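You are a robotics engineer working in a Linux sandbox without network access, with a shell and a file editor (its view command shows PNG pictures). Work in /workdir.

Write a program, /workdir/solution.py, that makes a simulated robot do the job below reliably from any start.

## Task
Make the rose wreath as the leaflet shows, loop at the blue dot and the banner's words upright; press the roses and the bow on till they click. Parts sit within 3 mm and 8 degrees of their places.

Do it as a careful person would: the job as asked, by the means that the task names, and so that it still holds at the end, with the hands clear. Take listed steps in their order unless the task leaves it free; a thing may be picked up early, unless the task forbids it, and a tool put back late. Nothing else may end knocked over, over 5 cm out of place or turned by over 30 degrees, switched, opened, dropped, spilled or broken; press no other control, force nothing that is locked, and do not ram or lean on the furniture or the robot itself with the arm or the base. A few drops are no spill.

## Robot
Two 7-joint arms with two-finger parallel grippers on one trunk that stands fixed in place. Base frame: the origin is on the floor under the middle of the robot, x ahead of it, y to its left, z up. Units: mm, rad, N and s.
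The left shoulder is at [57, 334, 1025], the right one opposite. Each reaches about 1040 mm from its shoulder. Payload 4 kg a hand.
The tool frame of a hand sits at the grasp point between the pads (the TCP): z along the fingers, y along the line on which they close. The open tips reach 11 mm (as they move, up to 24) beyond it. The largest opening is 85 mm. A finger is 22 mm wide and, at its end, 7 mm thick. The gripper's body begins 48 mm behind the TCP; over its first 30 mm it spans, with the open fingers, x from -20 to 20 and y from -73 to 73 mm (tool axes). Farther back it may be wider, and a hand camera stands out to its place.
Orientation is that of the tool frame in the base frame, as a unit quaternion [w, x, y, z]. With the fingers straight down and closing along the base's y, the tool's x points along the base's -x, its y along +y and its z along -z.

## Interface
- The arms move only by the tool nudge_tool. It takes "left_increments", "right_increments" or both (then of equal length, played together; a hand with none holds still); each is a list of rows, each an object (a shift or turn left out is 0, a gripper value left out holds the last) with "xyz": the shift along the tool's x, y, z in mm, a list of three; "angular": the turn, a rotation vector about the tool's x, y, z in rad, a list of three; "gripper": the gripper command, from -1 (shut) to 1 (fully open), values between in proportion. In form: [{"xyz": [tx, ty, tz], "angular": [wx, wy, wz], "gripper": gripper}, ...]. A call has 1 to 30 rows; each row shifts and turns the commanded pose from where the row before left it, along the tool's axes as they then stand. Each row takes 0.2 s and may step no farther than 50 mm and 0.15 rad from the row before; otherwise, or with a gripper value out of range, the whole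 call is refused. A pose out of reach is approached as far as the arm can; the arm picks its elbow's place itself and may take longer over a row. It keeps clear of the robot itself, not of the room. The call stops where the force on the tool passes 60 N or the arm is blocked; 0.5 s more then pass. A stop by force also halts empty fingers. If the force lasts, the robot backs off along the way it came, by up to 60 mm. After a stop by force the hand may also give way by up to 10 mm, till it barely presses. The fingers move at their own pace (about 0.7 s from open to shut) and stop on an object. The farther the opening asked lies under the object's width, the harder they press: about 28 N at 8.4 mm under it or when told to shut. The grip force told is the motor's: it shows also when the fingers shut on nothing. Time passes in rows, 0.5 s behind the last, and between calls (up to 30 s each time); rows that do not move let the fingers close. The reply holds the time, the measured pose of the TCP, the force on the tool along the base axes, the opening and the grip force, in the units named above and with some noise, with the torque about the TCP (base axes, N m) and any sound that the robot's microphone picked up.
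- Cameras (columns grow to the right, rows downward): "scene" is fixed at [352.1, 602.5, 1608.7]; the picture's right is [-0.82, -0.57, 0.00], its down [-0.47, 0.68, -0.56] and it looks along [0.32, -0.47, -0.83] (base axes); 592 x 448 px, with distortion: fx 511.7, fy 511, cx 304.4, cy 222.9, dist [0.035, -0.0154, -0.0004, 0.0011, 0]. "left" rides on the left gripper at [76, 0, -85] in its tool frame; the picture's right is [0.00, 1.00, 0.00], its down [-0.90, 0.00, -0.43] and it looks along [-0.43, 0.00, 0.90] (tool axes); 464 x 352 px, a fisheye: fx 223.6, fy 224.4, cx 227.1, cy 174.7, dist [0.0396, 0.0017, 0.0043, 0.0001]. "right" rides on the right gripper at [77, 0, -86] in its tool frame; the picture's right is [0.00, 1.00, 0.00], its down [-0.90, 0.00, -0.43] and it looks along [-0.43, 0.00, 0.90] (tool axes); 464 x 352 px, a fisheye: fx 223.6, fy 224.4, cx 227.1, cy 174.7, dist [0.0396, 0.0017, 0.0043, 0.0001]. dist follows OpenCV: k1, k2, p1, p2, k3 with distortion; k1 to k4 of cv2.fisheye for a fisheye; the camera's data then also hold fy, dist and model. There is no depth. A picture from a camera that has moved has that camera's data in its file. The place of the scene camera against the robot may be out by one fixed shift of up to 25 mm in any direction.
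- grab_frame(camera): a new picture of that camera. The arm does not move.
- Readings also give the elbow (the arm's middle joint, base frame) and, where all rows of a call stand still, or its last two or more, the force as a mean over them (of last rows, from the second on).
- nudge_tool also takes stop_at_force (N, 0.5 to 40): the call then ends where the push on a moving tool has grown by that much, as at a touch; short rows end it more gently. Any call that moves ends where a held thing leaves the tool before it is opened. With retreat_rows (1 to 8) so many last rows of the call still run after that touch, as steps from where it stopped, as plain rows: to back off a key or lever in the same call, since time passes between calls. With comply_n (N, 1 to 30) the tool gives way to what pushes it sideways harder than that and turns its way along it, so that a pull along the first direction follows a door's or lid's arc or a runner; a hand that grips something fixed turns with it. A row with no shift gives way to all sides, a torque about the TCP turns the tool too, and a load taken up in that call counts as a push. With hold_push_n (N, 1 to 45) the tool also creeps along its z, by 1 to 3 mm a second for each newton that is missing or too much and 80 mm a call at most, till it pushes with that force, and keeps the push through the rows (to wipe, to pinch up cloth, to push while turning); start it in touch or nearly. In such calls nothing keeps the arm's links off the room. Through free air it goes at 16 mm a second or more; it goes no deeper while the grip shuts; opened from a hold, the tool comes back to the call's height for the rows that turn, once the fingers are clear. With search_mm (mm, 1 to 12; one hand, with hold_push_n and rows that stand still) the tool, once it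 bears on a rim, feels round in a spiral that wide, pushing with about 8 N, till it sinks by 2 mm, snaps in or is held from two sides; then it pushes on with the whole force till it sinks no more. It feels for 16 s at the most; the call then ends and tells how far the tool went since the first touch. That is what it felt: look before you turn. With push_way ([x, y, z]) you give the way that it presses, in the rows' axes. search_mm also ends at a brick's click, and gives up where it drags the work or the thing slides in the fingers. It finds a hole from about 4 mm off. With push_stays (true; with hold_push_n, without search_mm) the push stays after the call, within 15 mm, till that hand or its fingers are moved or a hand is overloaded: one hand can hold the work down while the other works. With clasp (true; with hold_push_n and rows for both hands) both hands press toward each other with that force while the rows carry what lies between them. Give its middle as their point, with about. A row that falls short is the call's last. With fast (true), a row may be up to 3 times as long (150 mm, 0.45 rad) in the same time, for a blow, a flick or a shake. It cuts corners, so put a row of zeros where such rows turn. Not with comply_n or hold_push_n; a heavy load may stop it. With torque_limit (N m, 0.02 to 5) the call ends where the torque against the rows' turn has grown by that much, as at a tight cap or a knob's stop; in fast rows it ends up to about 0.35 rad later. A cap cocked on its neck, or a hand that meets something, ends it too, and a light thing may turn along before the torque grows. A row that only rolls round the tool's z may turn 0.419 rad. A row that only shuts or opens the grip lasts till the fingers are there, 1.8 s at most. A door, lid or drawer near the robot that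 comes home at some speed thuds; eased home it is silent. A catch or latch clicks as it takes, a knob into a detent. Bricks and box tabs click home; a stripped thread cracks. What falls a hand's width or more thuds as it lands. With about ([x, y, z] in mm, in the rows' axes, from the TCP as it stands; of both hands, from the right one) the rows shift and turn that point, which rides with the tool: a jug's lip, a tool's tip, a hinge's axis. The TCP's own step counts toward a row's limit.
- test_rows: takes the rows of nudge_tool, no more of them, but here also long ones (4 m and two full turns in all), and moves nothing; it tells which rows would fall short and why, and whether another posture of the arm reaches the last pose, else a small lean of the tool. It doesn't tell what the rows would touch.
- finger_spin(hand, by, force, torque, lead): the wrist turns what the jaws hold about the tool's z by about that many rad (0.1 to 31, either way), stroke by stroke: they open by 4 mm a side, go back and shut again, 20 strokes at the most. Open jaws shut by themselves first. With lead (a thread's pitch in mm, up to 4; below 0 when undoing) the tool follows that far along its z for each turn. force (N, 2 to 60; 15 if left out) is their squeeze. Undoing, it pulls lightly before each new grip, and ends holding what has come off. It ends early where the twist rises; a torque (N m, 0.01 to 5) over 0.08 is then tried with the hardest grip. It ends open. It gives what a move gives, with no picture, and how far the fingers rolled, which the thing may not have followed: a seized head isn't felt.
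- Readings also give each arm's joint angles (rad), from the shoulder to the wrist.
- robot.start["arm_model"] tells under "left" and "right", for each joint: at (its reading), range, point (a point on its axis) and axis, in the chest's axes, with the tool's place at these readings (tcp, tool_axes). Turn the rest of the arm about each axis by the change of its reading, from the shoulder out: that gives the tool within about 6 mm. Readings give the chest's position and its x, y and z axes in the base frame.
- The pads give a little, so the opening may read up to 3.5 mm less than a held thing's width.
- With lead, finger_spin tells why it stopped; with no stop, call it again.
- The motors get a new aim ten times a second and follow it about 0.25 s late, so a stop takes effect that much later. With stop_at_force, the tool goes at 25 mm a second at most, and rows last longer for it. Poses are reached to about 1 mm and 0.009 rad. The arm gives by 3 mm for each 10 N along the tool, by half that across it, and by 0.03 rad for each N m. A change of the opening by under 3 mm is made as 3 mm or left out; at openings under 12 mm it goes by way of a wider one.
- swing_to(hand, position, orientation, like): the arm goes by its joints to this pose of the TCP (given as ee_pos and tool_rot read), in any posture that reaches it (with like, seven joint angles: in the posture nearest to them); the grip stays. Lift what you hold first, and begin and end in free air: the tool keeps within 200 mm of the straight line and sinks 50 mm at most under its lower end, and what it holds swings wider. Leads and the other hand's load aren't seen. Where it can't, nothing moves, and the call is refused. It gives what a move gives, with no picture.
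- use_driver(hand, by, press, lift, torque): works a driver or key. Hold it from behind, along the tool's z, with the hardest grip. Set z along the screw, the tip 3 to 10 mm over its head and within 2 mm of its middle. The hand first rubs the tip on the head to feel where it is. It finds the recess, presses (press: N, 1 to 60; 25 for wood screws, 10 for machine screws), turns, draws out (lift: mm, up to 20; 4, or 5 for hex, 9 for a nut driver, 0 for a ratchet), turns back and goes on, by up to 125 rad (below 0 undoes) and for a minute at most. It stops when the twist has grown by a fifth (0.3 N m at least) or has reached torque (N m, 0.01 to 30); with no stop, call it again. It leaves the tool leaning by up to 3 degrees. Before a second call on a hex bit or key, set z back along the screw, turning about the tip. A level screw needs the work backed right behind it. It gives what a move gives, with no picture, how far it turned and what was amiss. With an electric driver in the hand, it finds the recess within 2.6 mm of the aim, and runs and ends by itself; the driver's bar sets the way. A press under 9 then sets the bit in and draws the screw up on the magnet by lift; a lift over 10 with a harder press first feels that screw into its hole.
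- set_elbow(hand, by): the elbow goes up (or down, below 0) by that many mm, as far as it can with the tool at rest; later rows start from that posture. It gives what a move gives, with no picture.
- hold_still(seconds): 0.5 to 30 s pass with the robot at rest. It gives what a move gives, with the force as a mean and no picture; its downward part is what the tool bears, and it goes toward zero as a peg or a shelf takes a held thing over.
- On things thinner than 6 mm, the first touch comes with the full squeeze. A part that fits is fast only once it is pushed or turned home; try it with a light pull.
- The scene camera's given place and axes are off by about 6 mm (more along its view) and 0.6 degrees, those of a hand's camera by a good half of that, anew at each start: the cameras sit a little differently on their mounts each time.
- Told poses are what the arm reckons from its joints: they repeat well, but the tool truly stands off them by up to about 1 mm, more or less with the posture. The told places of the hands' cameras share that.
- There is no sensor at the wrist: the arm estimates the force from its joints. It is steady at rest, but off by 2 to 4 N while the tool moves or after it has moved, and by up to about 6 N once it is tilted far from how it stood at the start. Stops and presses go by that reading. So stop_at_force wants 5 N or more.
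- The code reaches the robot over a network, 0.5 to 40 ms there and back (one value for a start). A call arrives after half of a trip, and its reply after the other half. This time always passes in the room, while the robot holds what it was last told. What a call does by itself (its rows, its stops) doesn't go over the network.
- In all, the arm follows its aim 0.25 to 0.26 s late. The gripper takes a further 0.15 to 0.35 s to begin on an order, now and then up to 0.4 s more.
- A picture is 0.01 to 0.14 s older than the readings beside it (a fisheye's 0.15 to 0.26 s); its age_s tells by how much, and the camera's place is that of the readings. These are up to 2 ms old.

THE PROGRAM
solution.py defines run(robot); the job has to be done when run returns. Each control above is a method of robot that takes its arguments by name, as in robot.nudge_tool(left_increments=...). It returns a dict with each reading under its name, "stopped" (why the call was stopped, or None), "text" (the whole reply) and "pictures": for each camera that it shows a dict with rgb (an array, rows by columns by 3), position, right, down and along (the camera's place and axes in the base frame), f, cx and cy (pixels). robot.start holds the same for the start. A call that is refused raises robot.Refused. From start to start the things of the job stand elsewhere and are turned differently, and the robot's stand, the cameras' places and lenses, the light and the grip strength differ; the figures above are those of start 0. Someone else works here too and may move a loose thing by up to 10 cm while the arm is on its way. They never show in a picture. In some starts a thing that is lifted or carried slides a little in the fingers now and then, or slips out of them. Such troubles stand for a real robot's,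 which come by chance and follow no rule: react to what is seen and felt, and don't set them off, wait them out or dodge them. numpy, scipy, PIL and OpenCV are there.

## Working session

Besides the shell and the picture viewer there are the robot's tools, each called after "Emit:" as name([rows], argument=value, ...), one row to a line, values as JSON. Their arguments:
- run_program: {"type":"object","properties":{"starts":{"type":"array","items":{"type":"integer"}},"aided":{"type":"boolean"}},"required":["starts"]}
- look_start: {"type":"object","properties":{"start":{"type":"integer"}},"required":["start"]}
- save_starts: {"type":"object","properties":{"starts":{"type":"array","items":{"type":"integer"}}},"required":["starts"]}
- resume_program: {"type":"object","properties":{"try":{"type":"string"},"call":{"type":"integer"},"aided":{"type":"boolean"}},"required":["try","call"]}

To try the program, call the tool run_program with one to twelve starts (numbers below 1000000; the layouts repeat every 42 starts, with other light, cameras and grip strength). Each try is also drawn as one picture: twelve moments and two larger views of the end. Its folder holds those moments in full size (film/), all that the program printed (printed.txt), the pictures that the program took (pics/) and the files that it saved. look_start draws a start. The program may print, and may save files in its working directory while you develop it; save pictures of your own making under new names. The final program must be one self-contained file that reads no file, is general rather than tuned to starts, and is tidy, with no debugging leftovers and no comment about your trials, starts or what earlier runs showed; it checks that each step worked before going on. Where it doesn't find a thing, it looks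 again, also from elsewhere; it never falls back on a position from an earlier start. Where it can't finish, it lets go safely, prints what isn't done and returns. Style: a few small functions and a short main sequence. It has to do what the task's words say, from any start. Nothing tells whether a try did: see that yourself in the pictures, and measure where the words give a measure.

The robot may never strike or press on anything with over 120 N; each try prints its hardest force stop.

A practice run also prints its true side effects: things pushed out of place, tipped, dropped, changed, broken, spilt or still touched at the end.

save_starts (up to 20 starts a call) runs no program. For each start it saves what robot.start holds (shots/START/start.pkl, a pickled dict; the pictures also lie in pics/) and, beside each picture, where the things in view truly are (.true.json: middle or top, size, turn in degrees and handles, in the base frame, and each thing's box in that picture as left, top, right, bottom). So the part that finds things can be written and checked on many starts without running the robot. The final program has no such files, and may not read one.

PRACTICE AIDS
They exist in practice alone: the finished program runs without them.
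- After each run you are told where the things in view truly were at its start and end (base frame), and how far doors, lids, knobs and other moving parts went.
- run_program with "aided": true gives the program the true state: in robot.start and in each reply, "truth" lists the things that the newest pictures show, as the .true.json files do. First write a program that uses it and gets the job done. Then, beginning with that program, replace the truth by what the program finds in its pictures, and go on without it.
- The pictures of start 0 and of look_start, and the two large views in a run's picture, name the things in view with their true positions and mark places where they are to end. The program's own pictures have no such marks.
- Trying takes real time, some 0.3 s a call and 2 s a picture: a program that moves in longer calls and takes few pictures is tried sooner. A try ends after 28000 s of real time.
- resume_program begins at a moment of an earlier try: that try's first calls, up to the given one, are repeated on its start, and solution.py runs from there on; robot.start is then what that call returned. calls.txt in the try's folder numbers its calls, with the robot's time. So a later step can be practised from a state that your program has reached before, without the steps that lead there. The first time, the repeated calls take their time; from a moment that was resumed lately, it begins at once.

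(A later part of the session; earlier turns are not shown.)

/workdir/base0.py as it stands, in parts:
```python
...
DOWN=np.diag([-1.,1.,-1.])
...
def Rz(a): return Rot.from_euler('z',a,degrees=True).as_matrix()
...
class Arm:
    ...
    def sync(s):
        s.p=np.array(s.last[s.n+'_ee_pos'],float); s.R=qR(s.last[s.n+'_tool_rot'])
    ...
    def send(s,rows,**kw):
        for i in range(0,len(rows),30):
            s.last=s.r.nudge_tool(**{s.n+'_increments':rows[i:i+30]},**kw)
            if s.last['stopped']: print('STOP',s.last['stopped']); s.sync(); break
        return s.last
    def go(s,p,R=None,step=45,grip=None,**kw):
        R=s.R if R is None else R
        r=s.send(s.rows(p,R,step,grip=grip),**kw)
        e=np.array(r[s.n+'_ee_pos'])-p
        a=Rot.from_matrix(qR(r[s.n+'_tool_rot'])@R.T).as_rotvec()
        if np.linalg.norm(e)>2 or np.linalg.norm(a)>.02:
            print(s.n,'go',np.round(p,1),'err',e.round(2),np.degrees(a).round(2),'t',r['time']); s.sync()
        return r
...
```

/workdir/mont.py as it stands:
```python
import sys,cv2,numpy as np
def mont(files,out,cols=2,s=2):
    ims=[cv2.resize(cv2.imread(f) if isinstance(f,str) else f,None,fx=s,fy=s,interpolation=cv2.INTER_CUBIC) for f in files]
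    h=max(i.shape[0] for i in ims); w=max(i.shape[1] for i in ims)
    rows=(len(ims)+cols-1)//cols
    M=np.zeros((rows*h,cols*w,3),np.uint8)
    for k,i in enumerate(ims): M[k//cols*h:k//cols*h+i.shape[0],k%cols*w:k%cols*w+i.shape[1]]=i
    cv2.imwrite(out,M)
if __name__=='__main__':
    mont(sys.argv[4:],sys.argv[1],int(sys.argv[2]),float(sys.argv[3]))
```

View /workdir/v/a.png

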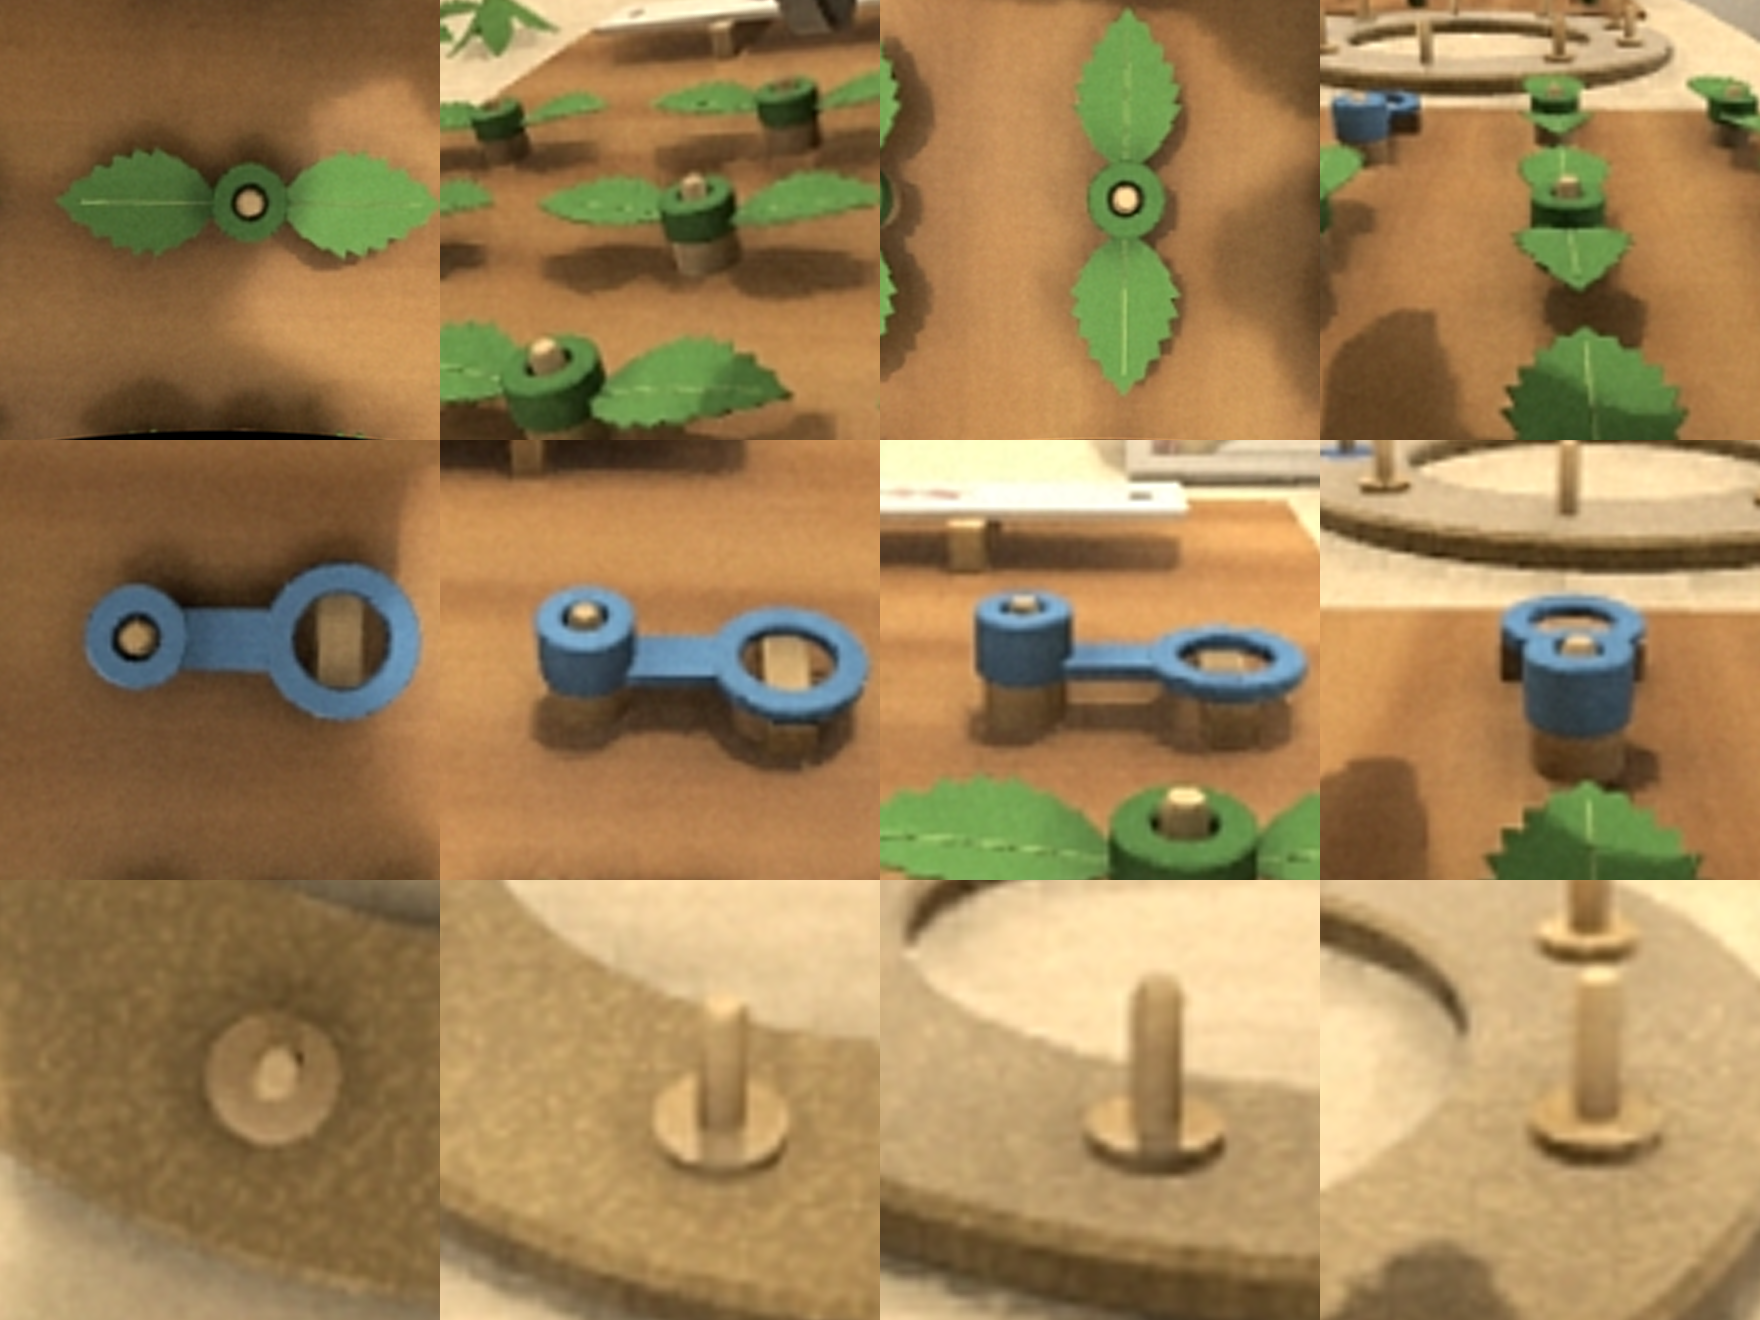

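View /workdir/v/b.png

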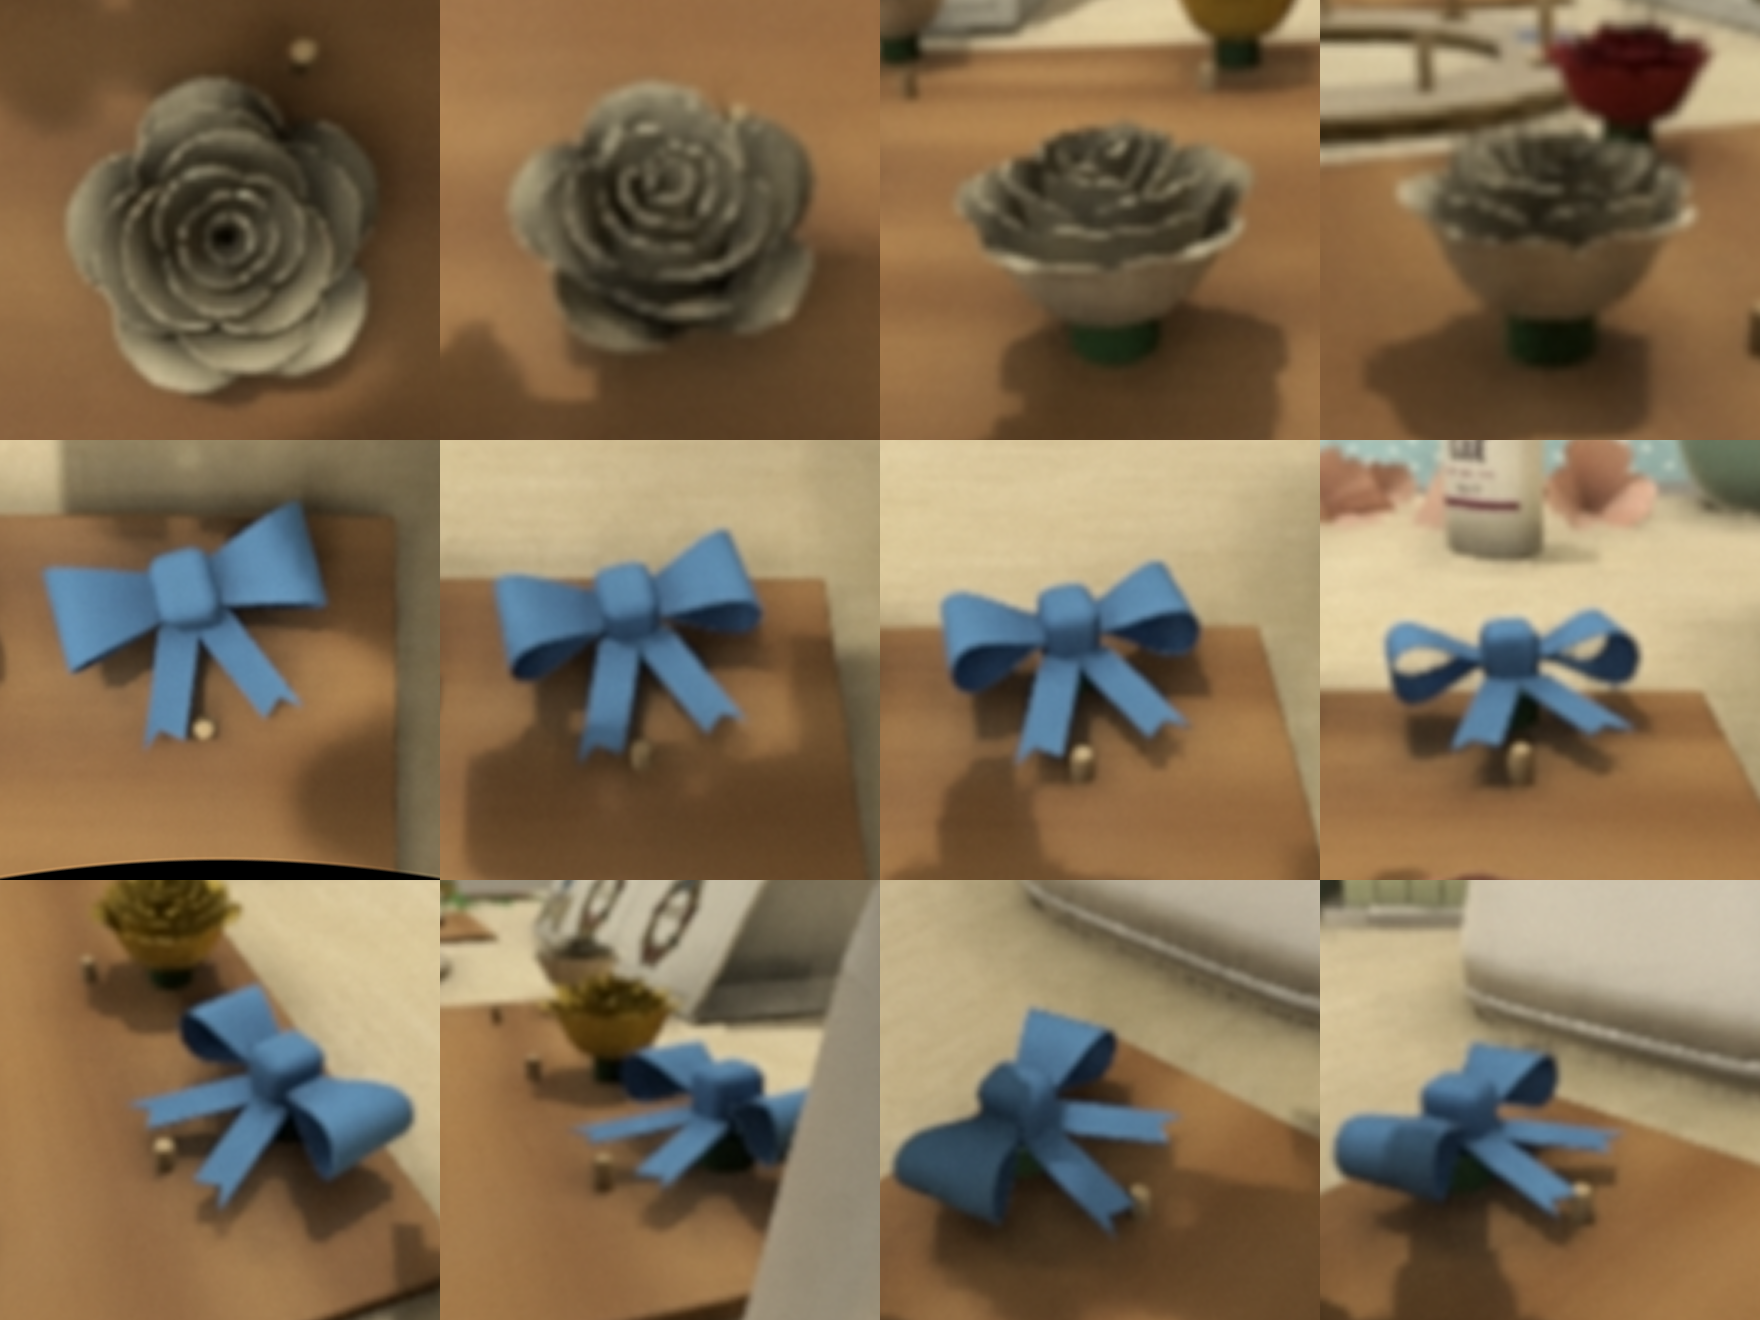

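```bash
cd /workdir; python3 - <<'E'
import pickle,numpy as np
P=pickle.load(open('runs/006_start32/pics.pkl','rb'))
for k,v in P.items():
    if k[1]=='h' and int(k[2:])%3==0 or k[:2]=='Rh':
        s=v['state']; n='left' if k[0]=='L' else 'right'
        print(k,s[n+'_ee_pos'],s[n+'_joint angles'],s[n+'_elbow'],s.get(n+" joints allow a turn about the tool's z of"), s[n+'_force'])
E
cat base0.py > solution.py; cat >> solution.py <<'E'
def run(robot):
    L=Arm(robot,'left'); Rr=Arm(robot,'right')
    pics={}
    def shot(a,name):
        a.send([{}]); st={k:v for k,v in a.last.items() if k.startswith(a.n)}
        r=robot.grab_frame(camera=a.n); pics[name]=dict(r['pictures'][a.n],state=st,truth=r.get('truth'))
        return r
    def G(w): return w/42.5-1
    def st(a,tag):
        r=a.last; print(tag,r['time'],r[a.n+'_ee_pos'],r[a.n+'_force'],'open',r[a.n+'_opening'],r[a.n+'_grasp_force'],r['stopped'])
    r=robot.test_rows(right_increments=[{'xyz':[-100,0,100]},{'xyz':[-400,0,0]},{'xyz':[400,0,0]},{'angular':[0,0,-2.5]}]); print({k:v for k,v in r.items() if k!='truth'})
    r=robot.test_rows(right_increments=[{'xyz':[-100,0,100]},{'angular':[0,0,2.5]}]); print({k:v for k,v in r.items() if k!='truth'})
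    L.go([450,400,950],DOWN)
    # finger reach in the hoop's middle
    for w in (85,60,44,30,16,0):
        Rr.go([525,8,830],DOWN,grip=G(w)); Rr.send([{'gripper':G(w)}]); shot(Rr,'open%d'%w)
        Rr.go([525,8,785]); st(Rr,'above')
        Rr.go([525,8,750],stop_at_force=5); st(Rr,'touch %d'%w)
        if w==85: print(Rr.last['text'])
        Rr.sync()
    Rr.go([525,8,850],DOWN,grip=G(60))
    for z in (806,800,794,788):
        Rr.go([519,-267,840],DOWN,grip=G(60))
        Rr.go([519,-267,z],DOWN); st(Rr,'rose z%d'%z); shot(Rr,'rose_o%d'%z)
        Rr.send([{'gripper':-1}]); st(Rr,'closed'); shot(Rr,'rose_c%d'%z); st(Rr,'closed')
        Rr.send([{'gripper':G(60)}])
    Rr.go([519,-267,860],DOWN)
    Rr.send([{'gripper':-1}])
    Rr.go([519,-267,825],DOWN);Rr.go([519,-267,800],stop_at_force=5); st(Rr,'rose top'); Rr.sync()
    Rr.go([450,-400,950],DOWN)
    R=Rz(-90)@DOWN
    L.go([483,305,830],R,grip=G(30)); shot(L,'leaf_a'); L.go([483,305,789]); shot(L,'leaf_o'); L.send([{'gripper':-1}]); st(L,'leaf'); shot(L,'leaf_c');st(L,'leaf')
    L.go([483,305,850]); shot(L,'leaf_l'); st(L,'lifted')
    L.go([435,40,815]); shot(L,'leaf_p'); st(L,'peg')
    print([t for t in L.last['truth'] if t['name']=='leaf pair'])
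    L.go([483,305,850]); L.go([483,305,805]); L.go([483,305,787],stop_at_force=5); st(L,'back'); L.sync(); L.send([{'gripper':G(30)}]); L.go([483,305,900])
    pickle.dump(pics,open('pics.pkl','wb'))
E
```

```text
Lh00 [594.6, 7.5, 890.0] [0.225, 1.023, -0.862, 0.974, 0.717, 1.401, 2.225] [408.8, 257.0, 1248.0] [0.873, -5.934] [-1.3, 1.3, -0.7]
Lh03 [574.5, -41.6, 890.9] [0.318, 1.061, -0.913, 0.909, 0.773, 1.45, 2.925] [409.1, 223.0, 1234.0] [0.175, -6.283] [-0.1, 2.0, -3.2]
Lh06 [565.7, -50.2, 855.9] [0.41, 1.454, -1.819, 0.649, 1.669, 1.972, 3.058] [448.0, 176.0, 1080.2] [0.0, -6.109] [0.4, 0.5, -1.0]
Lh09 [548.8, -27.0, 860.2] [0.159, 1.492, -1.887, 1.136, 1.592, 1.836, 3.061] [476.0, 278.0, 1063.8] [0.0, -6.109] [-0.6, 1.8, -1.4]
Lh12 [548.8, -27.0, 860.2] [0.159, 1.492, -1.887, 1.136, 1.592, 1.836, 3.061] [476.0, 278.0, 1063.8] [0.0, -6.109] [-0.7, 1.7, -1.3]
Lh15 [595.1, 7.5, 890.4] [0.138, 1.339, -1.669, 0.965, 1.429, 1.778, 2.007] [466.0, 285.9, 1128.0] [1.047, -5.236] [-0.3, 1.3, -1.6]
Lh18 [575.0, 57.5, 890.4] [-0.01, 1.18, -1.412, 1.18, 1.148, 1.578, 1.218] [446.1, 345.0, 1191.0] [1.92, -5.411] [-0.9, 0.4, -1.9]
Rh00 [595.2, 7.6, 890.5] [0.335, 0.976, -0.604, 0.93, 0.501, 1.356, 2.321] [389.0, -221.8, 1264.0] [5.934, -0.873] [0.7, -0.3, -0.8]
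Rh01 [528.7, 7.8, 868.0] [0.506, 0.691, -0.391, 1.604, 0.744, 0.768, 1.843] [296.0, -205.9, 1351.0] [6.283, -1.396] [0.3, -0.9, -0.5]
Rh02 [574.7, 57.2, 889.5] [0.403, 1.035, -0.724, 0.857, 0.618, 1.419, 2.993] [394.2, -195.2, 1243.1] [6.283, -0.175] [1.2, 1.2, 0.3]
Rh03 [527.7, 9.5, 867.5] [0.051, 0.82, -0.923, 1.677, 0.972, 0.73, 2.552] [364.2, -321.9, 1315.0] [6.283, -0.698] [0.8, 0.2, -0.4]
Rh04 [526.3, 57.5, 882.8] [0.188, 1.428, -1.843, 1.215, 1.562, 1.78, 3.065] [470.9, -264.9, 1091.0] [6.109, 0.0] [-0.3, -0.2, 0.5]
Rh05 [526.4, 53.8, 881.8] [0.173, 1.431, -1.845, 1.237, 1.564, 1.772, 3.058] [472.0, -271.9, 1089.9] [6.109, 0.0] [-0.8, 1.8, -0.2]
Rh06 [526.3, 53.8, 881.8] [0.173, 1.431, -1.845, 1.237, 1.564, 1.772, 3.058] [472.0, -271.9, 1089.9] [6.109, 0.0] [-0.7, 1.9, -0.2]
Rh07 [526.3, 53.8, 881.8] [0.173, 1.431, -1.845, 1.237, 1.564, 1.772, 3.058] [472.0, -271.9, 1089.9] [6.109, 0.0] [-0.7, 1.8, -0.2]
Rh08 [526.3, 53.8, 881.8] [0.173, 1.431, -1.845, 1.237, 1.564, 1.772, 3.058] [472.0, -271.9, 1089.9] [6.109, 0.0] [-0.7, 1.8, -0.2]
Rh09 [527.1, 52.6, 881.5] [0.182, 1.468, -1.911, 1.237, 1.614, 1.82, 3.061] [474.0, -268.1, 1074.1] [6.109, 0.0] [-0.2, 0.5, 0.0]
Rh10 [595.1, 8.0, 889.8] [0.18, 1.325, -1.627, 0.918, 1.407, 1.763, 2.023] [461.9, -269.1, 1133.0] [5.236, -1.047] [0.9, 0.1, -0.8]
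Rh11 [528.2, 7.8, 867.3] [0.094, 1.274, -1.573, 1.592, 1.623, 1.606, 1.466] [460.2, -304.1, 1153.7] [4.538, -1.571] [0.4, -0.7, -1.4]
```

Emit:
run_program(starts=[32], aided=true)

```text
start 32: the program ran to its end; ended at 87 s after 97 calls; force stops 0; side effects: none; picture: runs/007_start32/film.png
truly, at the start (base frame, mm): wreath hoop middle [525.0, 8.0, 765.0], turned -89.0 degrees; greeting banner middle [635.0, 305.0, 769.0], turned -90.0 degrees; hanging loop middle [541.0, 216.0, 769.0], turned 180.0 degrees; leaf pair middle [425.0, 397.0, 768.0], turned -90.0 degrees; leaf pair middle [425.0, 305.0, 768.0], turned -90.0 degrees; leaf pair middle [425.0, 213.0, 768.0], turned -90.0 degrees; leaf pair middle [483.0, 397.0, 768.0], turned -90.0 degrees; leaf pair middle [483.0, 305.0, 768.0], turned -90.0 degrees; leaf pair middle [483.0, 213.0, 768.0], turned -90.0 degrees; leaf pair middle [541.0, 397.0, 768.0], turned -90.0 degrees; leaf pair middle [541.0, 305.0, 768.0], turned -90.0 degrees; wreath rose middle [519.0, -267.0, 774.0], turned -171.0 degrees; wreath rose middle [443.0, -190.0, 774.0], turned 103.0 degrees; wreath rose middle [672.0, -290.0, 774.0], turned 139.0 degrees; wreath rose middle [464.0, -396.0, 774.0], turned -61.0 degrees; wreath rose middle [551.0, -370.0, 774.0], turned -90.0 degrees
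truly, at the end (base frame, mm): wreath hoop middle [525.0, 8.0, 765.0], turned -89.0 degrees; greeting banner middle [634.0, 305.0, 769.0], turned -90.0 degrees; hanging loop middle [541.0, 215.0, 769.0], turned -180.0 degrees; leaf pair middle [424.0, 395.0, 768.0], turned -90.0 degrees; leaf pair middle [424.0, 303.0, 768.0], turned -90.0 degrees; leaf pair middle [425.0, 211.0, 768.0], turned -90.0 degrees; leaf pair middle [482.0, 396.0, 768.0], turned -90.0 degrees; leaf pair middle [483.0, 303.0, 768.0], turned -79.0 degrees; leaf pair middle [483.0, 212.0, 768.0], turned -90.0 degrees; leaf pair middle [540.0, 396.0, 768.0], turned -90.0 degrees; leaf pair middle [540.0, 304.0, 768.0], turned -90.0 degrees; wreath rose middle [522.0, -270.0, 771.0], turned -166.0 degrees; wreath rose middle [443.0, -190.0, 774.0], turned 103.0 degrees; wreath rose middle [672.0, -290.0, 774.0], turned 139.0 degrees; wreath rose middle [464.0, -396.0, 774.0], turned -61.0 degrees; wreath rose middle [551.0, -370.0, 774.0], turned -90.0 degrees
6, 793.6] [0.1, 0.3, 8.8] open 31.7 34.6 None
closed 60.8 [520.8, -266.6, 793.6] [0.2, 0.4, 8.6] open 31.7 34.7 None
STOP stopped in row 1 (right hand): the force on the tool changed by as much as was asked; the commanded pose now lies on the row's line, as far along as the tool got
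right go [ 519 -267  800] err [ 0.8 -0.2 18.8] [ 0.   -0.11 -0.11] t 67.0
rose top 67.0 [519.8, -267.2, 818.8] [1.1, 0.3, 0.2] open 0.0 25.8 stopped in row 1 (right hand): the force on the tool changed by as much as was asked; the commanded pose now lies on the row's line, as far along as the tool got
left go [483 305 830] err [-9.2 22.  29.4] [ 0.   -0.16 22.02] t 71.3
leaf 75.0 [482.8, 306.4, 790.7] [-1.8, 2.2, 4.3] open 16.3 35.1 None
leaf 75.7 [482.8, 306.3, 790.7] [-2.0, 2.1, 4.1] open 16.3 35.2 None
lifted 77.4 [483.0, 305.3, 849.4] [-1.0, 1.2, -2.5] open 16.3 34.8 None
peg 80.0 [435.2, 40.3, 814.0] [-2.5, 1.2, -2.7] open 16.3 34.5 None
[{'name': 'leaf pair', 'centre': [423.0, 395.0, 768.0], 'size': [80.0, 23.0, 8.0], 'yaw': -90.0, 'tilt': 0, 'foot_top_z': [764.0, 772.0]}, {'name': 'leaf pair', 'centre': [424.0, 303.0, 768.0], 'size': [80.0, 23.0, 8.0], 'yaw': -90.0, 'tilt': 0, 'foot_top_z': [764.0, 772.0]}, {'name': 'leaf pair', 'centre': [425.0, 211.0, 768.0], 'size': [80.0, 23.0, 8.0], 'yaw': -90.0, 'tilt': 0, 'foot_top_z': [764.0, 772.0]}, {'name': 'leaf pair', 'centre': [481.0, 395.0, 768.0], 'size': [80.0, 23.0, 8.0], 'yaw': -90.0, 'tilt': 0, 'foot_top_z': [764.0, 772.0]}, {'name': 'leaf pair', 'centre': [436.0, 39.0, 793.0], 'size': [80.0, 23.0, 8.0], 'yaw': -74.0, 'tilt': 18, 'foot_top_z': [776.0, 810.0]}, {'name': 'leaf pair', 'centre': [483.0, 211.0, 768.0], 'size': [80.0, 23.0, 8.0], 'yaw': -90.0, 'tilt': 0, 'foot_top_z': [764.0, 772.0]}, {'name': 'leaf pair', 'centre': [539.0, 395.0, 768.0], 'size': [80.0, 23.0, 8.0], 'yaw': -90.0, 'tilt': 0, 'foot_top_z': [764.0, 772.0]}, {'name': 'leaf pair', 'centre': [540.0, 303.0, 768.0], 'size': [80.0, 23.0, 8.0], 'yaw': -90.0, 'tilt': 0, 'foot_top_z': [764.0, 772.0]}]
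STOP stopped in row 1 (left hand): the force on the tool changed by as much as was asked; the commanded pose now lies on the row's line, as far along as the tool got
left go [483 305 787] err [-1.1  0.1  4.2] [0.03 0.25 0.16] t 84.3
back 84.3 [481.9, 305.1, 791.2] [-1.7, -0.4, -2.0] open 16.0 34.5 stopped in row 1 (left hand): the force on the tool changed by as much as was asked; the commanded pose now lies on the row's line, as far along as the tool got
```

```bash
cd /workdir; cut -c1-900 runs/007_start32/printed.txt | head -90; python3 - <<'E'
import pickle,numpy as np
from mont import mont
P=pickle.load(open('runs/007_start32/pics.pkl','rb'))
mont([P[k]['rgb'][:,:,::-1] for k in ('open0','rose_c806','rose_c800','rose_c794','rose_c788','leaf_o','leaf_c','leaf_l','leaf_p')],'v/a.png',3,1.3)
E
```

```text
{'stopped': None, 'text': 'right hand would fall short: row 2, 3, 4 (row 2: joint 4 at its end (1 is at the shoulder); short by 220.0 mm and 0.0 rad; another posture of the arm reaches the last pose)', 'right hand would fall short': 'row 2, 3, 4 (row 2: joint 4 at its end (1 is at the shoulder); short by 220.0 mm and 0.0 rad; another posture of the arm reaches the last pose)', 'pictures': {}}
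{'stopped': None, 'text': 'every row is in reach', 'every row is in reach': '', 'pictures': {}}
above 7.1 [524.4, 7.8, 784.8] [-0.4, -0.2, 0.0] open 85.1 0.1 None
STOP stopped in row 1 (right hand): the force on the tool changed by as much as was asked; the commanded pose now lies on the row's line, as far along as the tool got
right go [525   8 750] err [-0.4 -0.8 10.8] [ 0.11  0.11 -0.11] t 9.0
touch 85 9.0 [524.6, 7.2, 760.8] [0.3, 1.0, 0.9] open 85.1 0.6 stopped in row 1 (right hand): the force on the tool changed by as much as was asked; the commanded pose now lies on the row's line, as far along as the tool got
time: 9.0
left_ee_pos: [449.4, 400.0, 949.6]
left_tool_rot: [0.0, 0.0, 1.0, 0.0]
left_force: [0.3, 0.9, -1.7]
left_torque: [-0.27, -0.02, -0.14]
left_opening: 85.1
left_grasp_force: 0.1
left_joint angles: [-0.951, 0.585, -1.173, 1.792, 0.586, 1.168, 2.733]
left_elbow: [184.8, 521.1, 1379.0]
right_ee_pos: [524.6, 7.2, 760.8]
right_tool_rot: [-0.001, 0.001, 1.0, 0.001]
right_force: [0.3, 1.0, 0.9]
right_torque: [-0.38, 0.15, 0.0]
right_opening: 85.1
right_grasp_force: 0.6
right_joint angles: [0.365, 1.0, -0.508, 1.344, 0.532, 0.934, 2.145]
right_elbow: [391.0, -210.2, 1255.1]
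right joints allow a turn about the tool's z of: [6.283, -1.222]
chest position: [-0.1, 0.2, 1024.9]
chest axes: [[1.0, 0.0, 0.0], [0.0, 1.0, 0.0], [0.0, 0.0, 1.0]]
stopped in row 1 (right hand): the force on the tool changed by as much as was asked; the commanded pose now lies on the row's line, as far along as the tool got
above 12.7 [524.8, 8.8, 784.7] [-0.3, -0.2, -0.3] open 60.5 0.1 None
STOP stopped in row 1 (right hand): the force on the tool changed by as much as was asked; the commanded pose now lies on the row's line, as far along as the tool got
right go [525   8 750] err [ 0.1  1.2 18.9] [-0.11  0.    0.  ] t 14.4
touch 60 14.4 [525.1, 9.2, 768.9] [0.4, -0.5, 0.9] open 60.5 0.1 stopped in row 1 (right hand): the force on the tool changed by as much as was asked; the commanded pose now lies on the row's line, as far along as the tool got
above 17.9 [526.0, 8.0, 784.6] [1.0, 0.6, 0.1] open 44.5 0.1 None
STOP stopped in row 1 (right hand): the force on the tool changed by as much as was asked; the commanded pose now lies on the row's line, as far along as the tool got
right go [525   8 750] err [ 0.3 -0.4 22.1] [-0.11  0.    0.  ] t 19.4
touch 44 19.4 [525.3, 7.6, 772.1] [-0.2, -0.6, 1.2] open 44.5 0.0 stopped in row 1 (right hand): the force on the tool changed by as much as was asked; the commanded pose now lies on the row's line, as far along as the tool got
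above 23.2 [524.8, 7.5, 784.6] [0.1, 0.3, -0.3] open 30.4 0.0 None
STOP stopped in row 1 (right hand): the force on the tool changed by as much as was asked; the commanded pose now lies on the row's line, as far along as the tool got
right go [525   8 750] err [-0.2 -0.9 23.6] [ 0.   -0.11  0.11] t 24.5
touch 30 24.5 [524.8, 7.1, 773.6] [0.7, 0.2, 1.3] open 30.4 0.1 stopped in row 1 (right hand): the force on the tool changed by as much as was asked; the commanded pose now lies on the row's line, as far along as the tool got
above 27.7 [525.1, 8.4, 784.7] [0.5, 0.4, -0.2] open 16.3 0.1 None
STOP stopped in row 1 (right hand): the force on the tool changed by as much as was asked; the commanded pose now lies on the row's line, as far along as the tool got
right go [525   8 750] err [ 0.9  0.8 24.3] [ 0.   -0.11  0.11] t 29.1
touch 16 29.1 [525.9, 8.8, 774.3] [-0.3, 0.4, 1.3] open 16.3 0.0 stopped in row 1 (right hand): the force on the tool changed by as much as was asked; the commanded pose now lies on the row's line, as far along as the tool got
above 32.6 [524.2, 7.8, 785.3] [1.1, -0.4, 0.4] open 0.0 26.0 None
STOP stopped in row 1 (right hand): the force on the tool changed by as much as was asked; the commanded pose now lies on the row's line, as far along as the tool got
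right go [525   8 750] err [-0.6 -0.5 24.1] [0.   0.   0.11] t 34.0
touch 0 34.0 [524.4, 7.5, 774.1] [0.3, -0.4, 1.4] open 0.0 25.5 stopped in row 1 (right hand): the force on the tool changed by as much as was asked; the commanded pose now lies on the row's line, as far along as the tool got
rose z806 37.8 [517.6, -267.0, 805.8] [0.7, 0.5, -0.4] open 60.8 0.0 None
closed 40.8 [520.4, -267.8, 815.3] [0.1, -1.3, 18.3] open 0.0 25.3 None
closed 41.5 [520.4, -267.9, 815.3] [0.5, -1.2, 18.1] open 0.0 24.7 None
rose z800 45.1 [517.8, -266.0, 800.4] [1.6, 0.4, 1.2] open 60.8 1.3 None
closed 47.3 [517.6, -267.1, 800.0] [0.7, 1.1, -0.2] open 25.9 34.8 None
closed 48.0 [517.7, -267.1, 800.2] [0.7, 1.2, -0.2] open 25.9 34.7 None
right go [ 519 -267  794] err [-2.   0.3 -0.7] [ 0.11  0.23 -0.11] t 51.0
rose z794 51.0 [517.0, -266.7, 793.3] [-0.5, 0.2, -0.4] open 60.0 0.0 None
closed 53.2 [518.0, -267.1, 796.8] [-1.2, -0.7, 5.8] open 27.2 34.7 None
closed 53.9 [518.3, -267.0, 796.8] [-0.9, -0.5, 5.7] open 27.2 34.8 None
rose z788 57.5 [520.0, -267.0, 788.2] [2.1, 0.2, -0.5] open 60.5 0.0 None
closed 60.0 [520.8, -266.6, 793.6] [0.1, 0.3, 8.8] open 31.7 34.6 None
closed 60.8 [520.8, -266.6, 793.6] [0.2, 0.4, 8.6] open 31.7 34.7 None
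STOP stopped in row 1 (right hand): the force on the tool changed by as much as was asked; the commanded pose now lies on the row's line, as far along as the tool got
right go [ 519 -267  800] err [ 0.8 -0.2 18.8] [ 0.   -0.11 -0.11] t 67.0
rose top 67.0 [519.8, -267.2, 818.8] [1.1, 0.3, 0.2] open 0.0 25.8 stopped in row 1 (right hand): the force on the tool changed by as much as was asked; the commanded pose now lies on the row's line, as far along as the tool got
left go [483 305 830] err [-9.2 22.  29.4] [ 0.   -0.16 22.02] t 71.3
leaf 75.0 [482.8, 306.4, 790.7] [-1.8, 2.2, 4.3] open 16.3 35.1 None
leaf 75.7 [482.8, 306.3, 790.7] [-2.0, 2.1, 4.1] open 16.3 35.2 None
lifted 77.4 [483.0, 305.3, 849.4] [-1.0, 1.2, -2.5] open 16.3 34.8 None
peg 80.0 [435.2, 40.3, 814.0] [-2.5, 1.2, -2.7] open 16.3 34.5 None
[{'name': 'leaf pair', 'centre': [423.0, 395.0, 768.0], 'size': [80.0, 23.0, 8.0], 'yaw': -90.0, 'tilt': 0, 'foot_top_z': [764.0, 772.0]}, {'name': 'leaf pair', 'centre': [424.0, 303.0, 768.0], 'size': [80.0, 23.0, 8.0], 'yaw': -90.0, 'tilt': 0, 'foot_top_z': [764.0, 772.0]}, {'name': 'leaf pair', 'centre': [425.0, 211.0, 768.0], 'size': [80.0, 23.0, 8.0], 'yaw': -90.0, 'tilt': 0, 'foot_top_z': [764.0, 772.0]}, {'name': 'leaf pair', 'centre': [481.0, 395.0, 768.0], 'size': [80.0, 23.0, 8.0], 'yaw': -90.0, 'tilt': 0, 'foot_top_z': [764.0, 772.0]}, {'name': 'leaf pair', 'centre': [436.0, 39.0, 793.0], 'size': [80.0, 23.0, 8.0], 'yaw': -74.0, 'tilt': 18, 'foot_top_z': [776.0, 810.0]}, {'name': 'leaf pair', 'centre': [483.0, 211.0, 768.0], 'size': [80.0, 23.0, 8.0], 'yaw': -90.0, 'tilt': 0, 'foot_top_z': [764.0, 772.0]}, {'name': 'leaf pair', 'centre': [539.0, 395.0, 768.0], 'size': [80.0, 2
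STOP stopped in row 1 (left hand): the force on the tool changed by as much as was asked; the commanded pose now lies on the row's line, as far along as the tool got
left go [483 305 787] err [-1.1  0.1  4.2] [0.03 0.25 0.16] t 84.3
back 84.3 [481.9, 305.1, 791.2] [-1.7, -0.4, -2.0] open 16.0 34.5 stopped in row 1 (left hand): the force on the tool changed by as much as was asked; the commanded pose now lies on the row's line, as far along as the tool got
```

View /workdir/v/a.png

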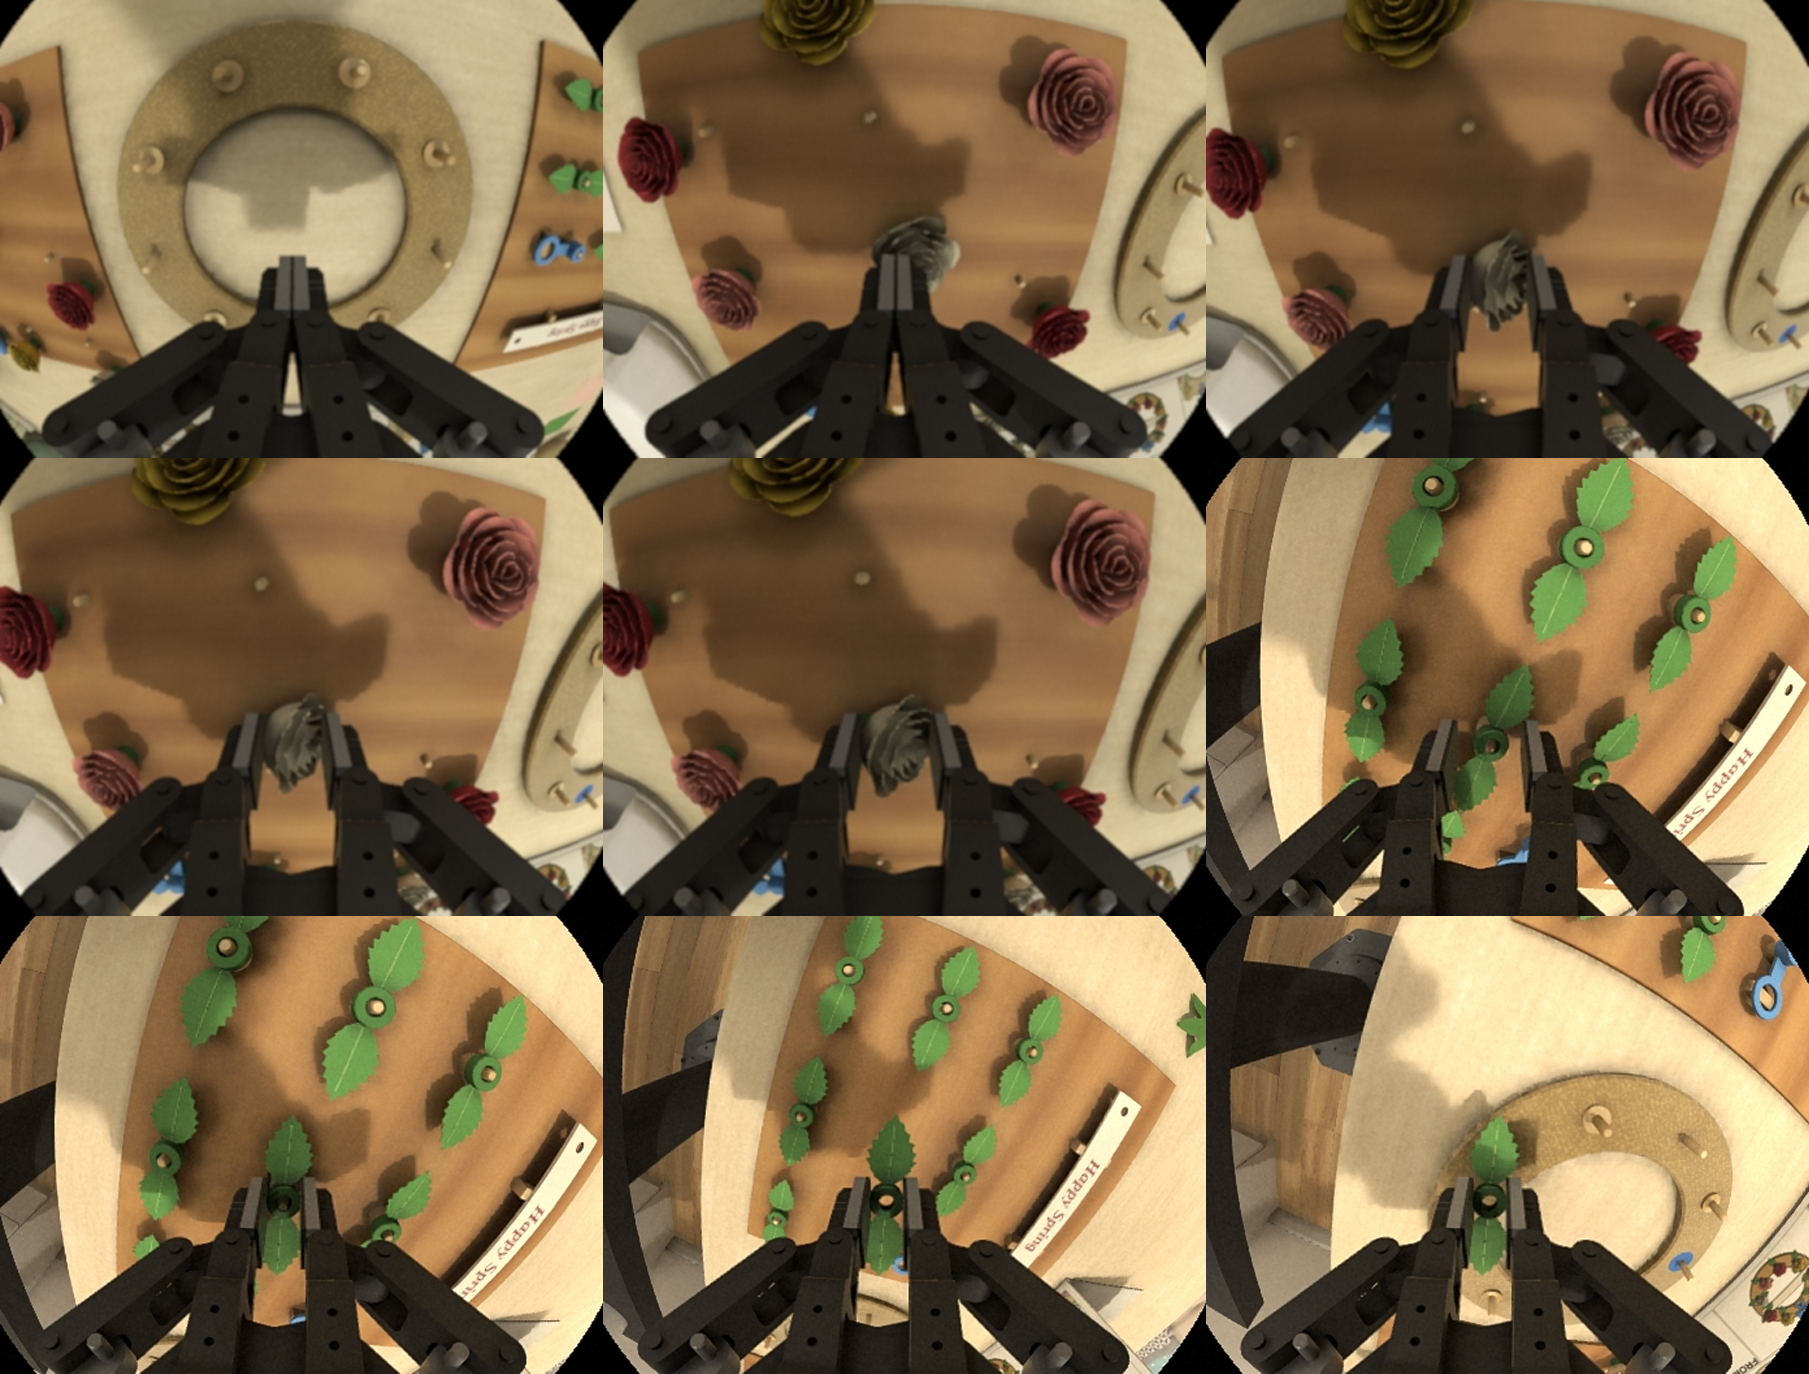

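```bash
cd /workdir; cat >> base0.py <<'E'
def G(w): return float(np.clip(w/42.5-1,-1,1))
pics={}
def shot(a,name):
    a.send([{}]); st={k:v for k,v in a.last.items() if k.startswith(a.n)}
    r=a.r.grab_frame(camera=a.n); pics[name]=dict(r['pictures'][a.n],state=st,truth=r.get('truth'))
    a.truth=r.get('truth')
    return r
def st(a,tag):
    r=a.last; extra=[l for l in r['text'].split('\n') if not l.startswith(('left','right','chest','time'))]
    print(tag,r['time'],r[a.n+'_ee_pos'],r[a.n+'_force'],'open',r[a.n+'_opening'],r[a.n+'_grasp_force'],extra)
def near(a,name='wreath rose'):
    T=[t for t in a.truth if t['name']==name]
    t=min(T,key=lambda t:np.linalg.norm(np.array(t['centre'])-a.p)); print('   truth',t['centre'],t['yaw'],t['tilt'],t['foot_top_z'])
    return t
E
sed -i "s/if s.last\['stopped'\]: print('STOP',s.last\['stopped'\]); s.sync(); break/if s.last['stopped']: s.sync(); break/" base0.py
cat base0.py > solution.py; cat >> solution.py <<'E'
def run(robot):
    L=Arm(robot,'left'); Rr=Arm(robot,'right')
    L.go([450,400,950],DOWN)
    H=np.array([525,8.])
    def peg(k): a=np.radians(1+40*k); return H+92*np.array([np.cos(a),np.sin(a)])
    for i,((x,y),z,k) in enumerate((((519,-267),788,5),((443,-190),794,6),((551,-370),783,7),((464,-396),798,8))):
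        Rr.go([x,y,840],DOWN,grip=G(58)); Rr.go([x,y,z]); Rr.send([{}]); st(Rr,'rose z%d'%z); shot(Rr,'o%d'%i)
        Rr.send([{'gripper':-1}]); st(Rr,'closed'); shot(Rr,'c%d'%i); near(Rr)
        Rr.go([x,y,860]); shot(Rr,'l%d'%i); st(Rr,'lifted'); near(Rr)
        p=peg(k); print('peg',p)
        Rr.go([*p,860]); Rr.go([*p,z+30]); shot(Rr,'p%d'%i); near(Rr)
        Rr.go([*p,z],stop_at_force=5); st(Rr,'touch'); Rr.sync()
        Rr.send([{},{}],hold_push_n=20,search_mm=4); st(Rr,'search'); Rr.sync(); shot(Rr,'s%d'%i); near(Rr); near(Rr,'wreath hoop')
        Rr.send([{'gripper':G(58)}]); Rr.go([*Rr.p[:2],860]); shot(Rr,'u%d'%i); near(Rr)
    pickle.dump(pics,open('pics.pkl','wb'))
E
```

```text
(no output)
```

Emit:
run_program(starts=[32], aided=true)

```text
start 32: the program ran to its end; ended at 118 s after 93 calls; force stops 0; side effects: wreath rose broken; wreath rose broken; wreath rose broken; wreath rose broken; picture: runs/008_start32/film.png
truly, at the start (base frame, mm): wreath hoop middle [525.0, 8.0, 765.0], turned -89.0 degrees; greeting banner middle [635.0, 305.0, 769.0], turned -90.0 degrees; hanging loop middle [541.0, 216.0, 769.0], turned 180.0 degrees; leaf pair middle [425.0, 397.0, 768.0], turned -90.0 degrees; leaf pair middle [425.0, 305.0, 768.0], turned -90.0 degrees; leaf pair middle [425.0, 213.0, 768.0], turned -90.0 degrees; leaf pair middle [483.0, 397.0, 768.0], turned -90.0 degrees; leaf pair middle [483.0, 305.0, 768.0], turned -90.0 degrees; leaf pair middle [483.0, 213.0, 768.0], turned -90.0 degrees; leaf pair middle [541.0, 397.0, 768.0], turned -90.0 degrees; leaf pair middle [541.0, 305.0, 768.0], turned -90.0 degrees; wreath rose middle [519.0, -267.0, 774.0], turned -171.0 degrees; wreath rose middle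 [443.0, -190.0, 774.0], turned 103.0 degrees; wreath rose middle [672.0, -290.0, 774.0], turned 139.0 degrees; wreath rose middle [464.0, -396.0, 774.0], turned -61.0 degrees; wreath rose middle [551.0, -370.0, 774.0], turned -90.0 degrees
truly, at the end (base frame, mm): wreath hoop middle [535.0, 6.0, 765.0], turned -84.0 degrees; greeting banner middle [635.0, 305.0, 769.0], turned -90.0 degrees; hanging loop middle [541.0, 216.0, 769.0], turned 180.0 degrees; leaf pair middle [425.0, 397.0, 768.0], turned -90.0 degrees; leaf pair middle [425.0, 305.0, 768.0], turned -90.0 degrees; leaf pair middle [425.0, 213.0, 768.0], turned -90.0 degrees; leaf pair middle [483.0, 397.0, 768.0], turned -90.0 degrees; leaf pair middle [483.0, 305.0, 768.0], turned -90.0 degrees; leaf pair middle [483.0, 213.0, 768.0], turned -90.0 degrees; leaf pair middle [541.0, 397.0, 768.0], turned -90.0 degrees; leaf pair middle [541.0, 305.0, 768.0], turned -90.0 degrees; wreath rose middle [452.0, -35.0, 788.0], turned -171.0 degrees; wreath rose middle [487.0, -56.0, 773.0], turned 131.0 degrees; wreath rose middle [672.0, -289.0, 774.0], turned 139.0 degrees; wreath rose middle [585.0, -29.0, 768.0], turned 38.0 degrees; wreath rose middle [554.0, -84.0, 794.0], turned -86.0 degrees
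se is now the measured one']
   truth [477.0, -64.0, 783.0] 104.0 10 [761.0, 805.0]
   truth [527.0, 7.0, 765.0] -88.0 0 [750.0, 781.0]
   truth [441.0, -29.0, 788.0] -173.0 0 [771.0, 806.0]
rose z783 64.3 [551.0, -369.4, 781.8] [0.4, 0.7, 0.4] open 58.4 0.1 []
closed 67.1 [551.3, -369.6, 782.8] [-0.3, 0.6, 2.9] open 35.2 29.3 ['heard: crack']
   truth [551.0, -370.0, 774.0] -90.0 0 [756.0, 792.0]
lifted 69.4 [551.7, -369.5, 858.9] [1.1, 0.2, 0.5] open 35.2 29.0 []
   truth [551.0, -370.0, 850.0] -90.0 0 [832.0, 867.0]
peg [542.55442757 -82.30970088]
   truth [543.0, -83.0, 803.0] -90.0 0 [785.0, 820.0]
right go [542.6 -82.3 783. ] err [ 0.35  0.11 24.3 ] [0.   0.   0.11] t 74.1
touch 74.1 [542.9, -82.2, 807.3] [0.6, 0.2, 1.6] open 35.2 28.9 ["stopped in row 1 (right hand): the force on the tool changed by as much as was asked; the commanded pose now lies on the row's line, as far along as the tool got"]
search 89.8 [544.3, -83.3, 796.3] [-0.4, -0.2, 2.1] open 36.0 32.2 ['the right tool went since the first touch: [1.3, -1.0, -10.9]', 'stopped in row 2 (right hand): it sank and bears again, or is held from two sides; the commanded pose is now the measured one']
   truth [550.0, -84.0, 790.0] -89.0 36 [763.0, 818.0]
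   truth [535.0, 6.0, 765.0] -84.0 0 [750.0, 781.0]
   truth [552.0, -84.0, 792.0] -91.0 29 [766.0, 819.0]
rose z798 98.6 [465.0, -395.9, 797.7] [0.9, 0.7, 0.7] open 58.4 0.1 []
closed 100.9 [464.8, -396.0, 798.6] [0.4, 0.6, 3.6] open 36.8 30.6 ['heard: crack']
   truth [464.0, -396.0, 774.0] -61.0 0 [756.0, 792.0]
lifted 103.4 [464.6, -395.9, 859.9] [0.7, -0.4, -1.3] open 36.8 30.4 []
   truth [464.0, -396.0, 835.0] -61.0 0 [817.0, 853.0]
peg [596.49742845 -49.89747598]
   truth [596.0, -50.0, 803.0] -61.0 0 [785.0, 821.0]
right go [596.5 -49.9 798. ] err [ 0.4  0.2 10.5] [ 0.11 -0.11  0.34] t 109.1
touch 109.1 [596.9, -49.7, 808.5] [-0.5, -0.2, 0.3] open 36.8 29.6 ["stopped in row 1 (right hand): the force on the tool changed by as much as was asked; the commanded pose now lies on the row's line, as far along as the tool got"]
search 114.7 [592.8, -49.7, 803.0] [-0.6, -0.5, 0.8] open 36.8 29.7 ['the right tool went since the first touch: [-4.1, 0.0, -5.3]', 'stopped in row 2 (right hand): it sank and bears again, or is held from two sides; the commanded pose is now the measured one']
   truth [595.0, -50.0, 779.0] -62.0 18 [753.0, 805.0]
   truth [535.0, 6.0, 765.0] -84.0 0 [750.0, 781.0]
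   truth [554.0, -84.0, 794.0] -86.0 25 [768.0, 820.0]
```

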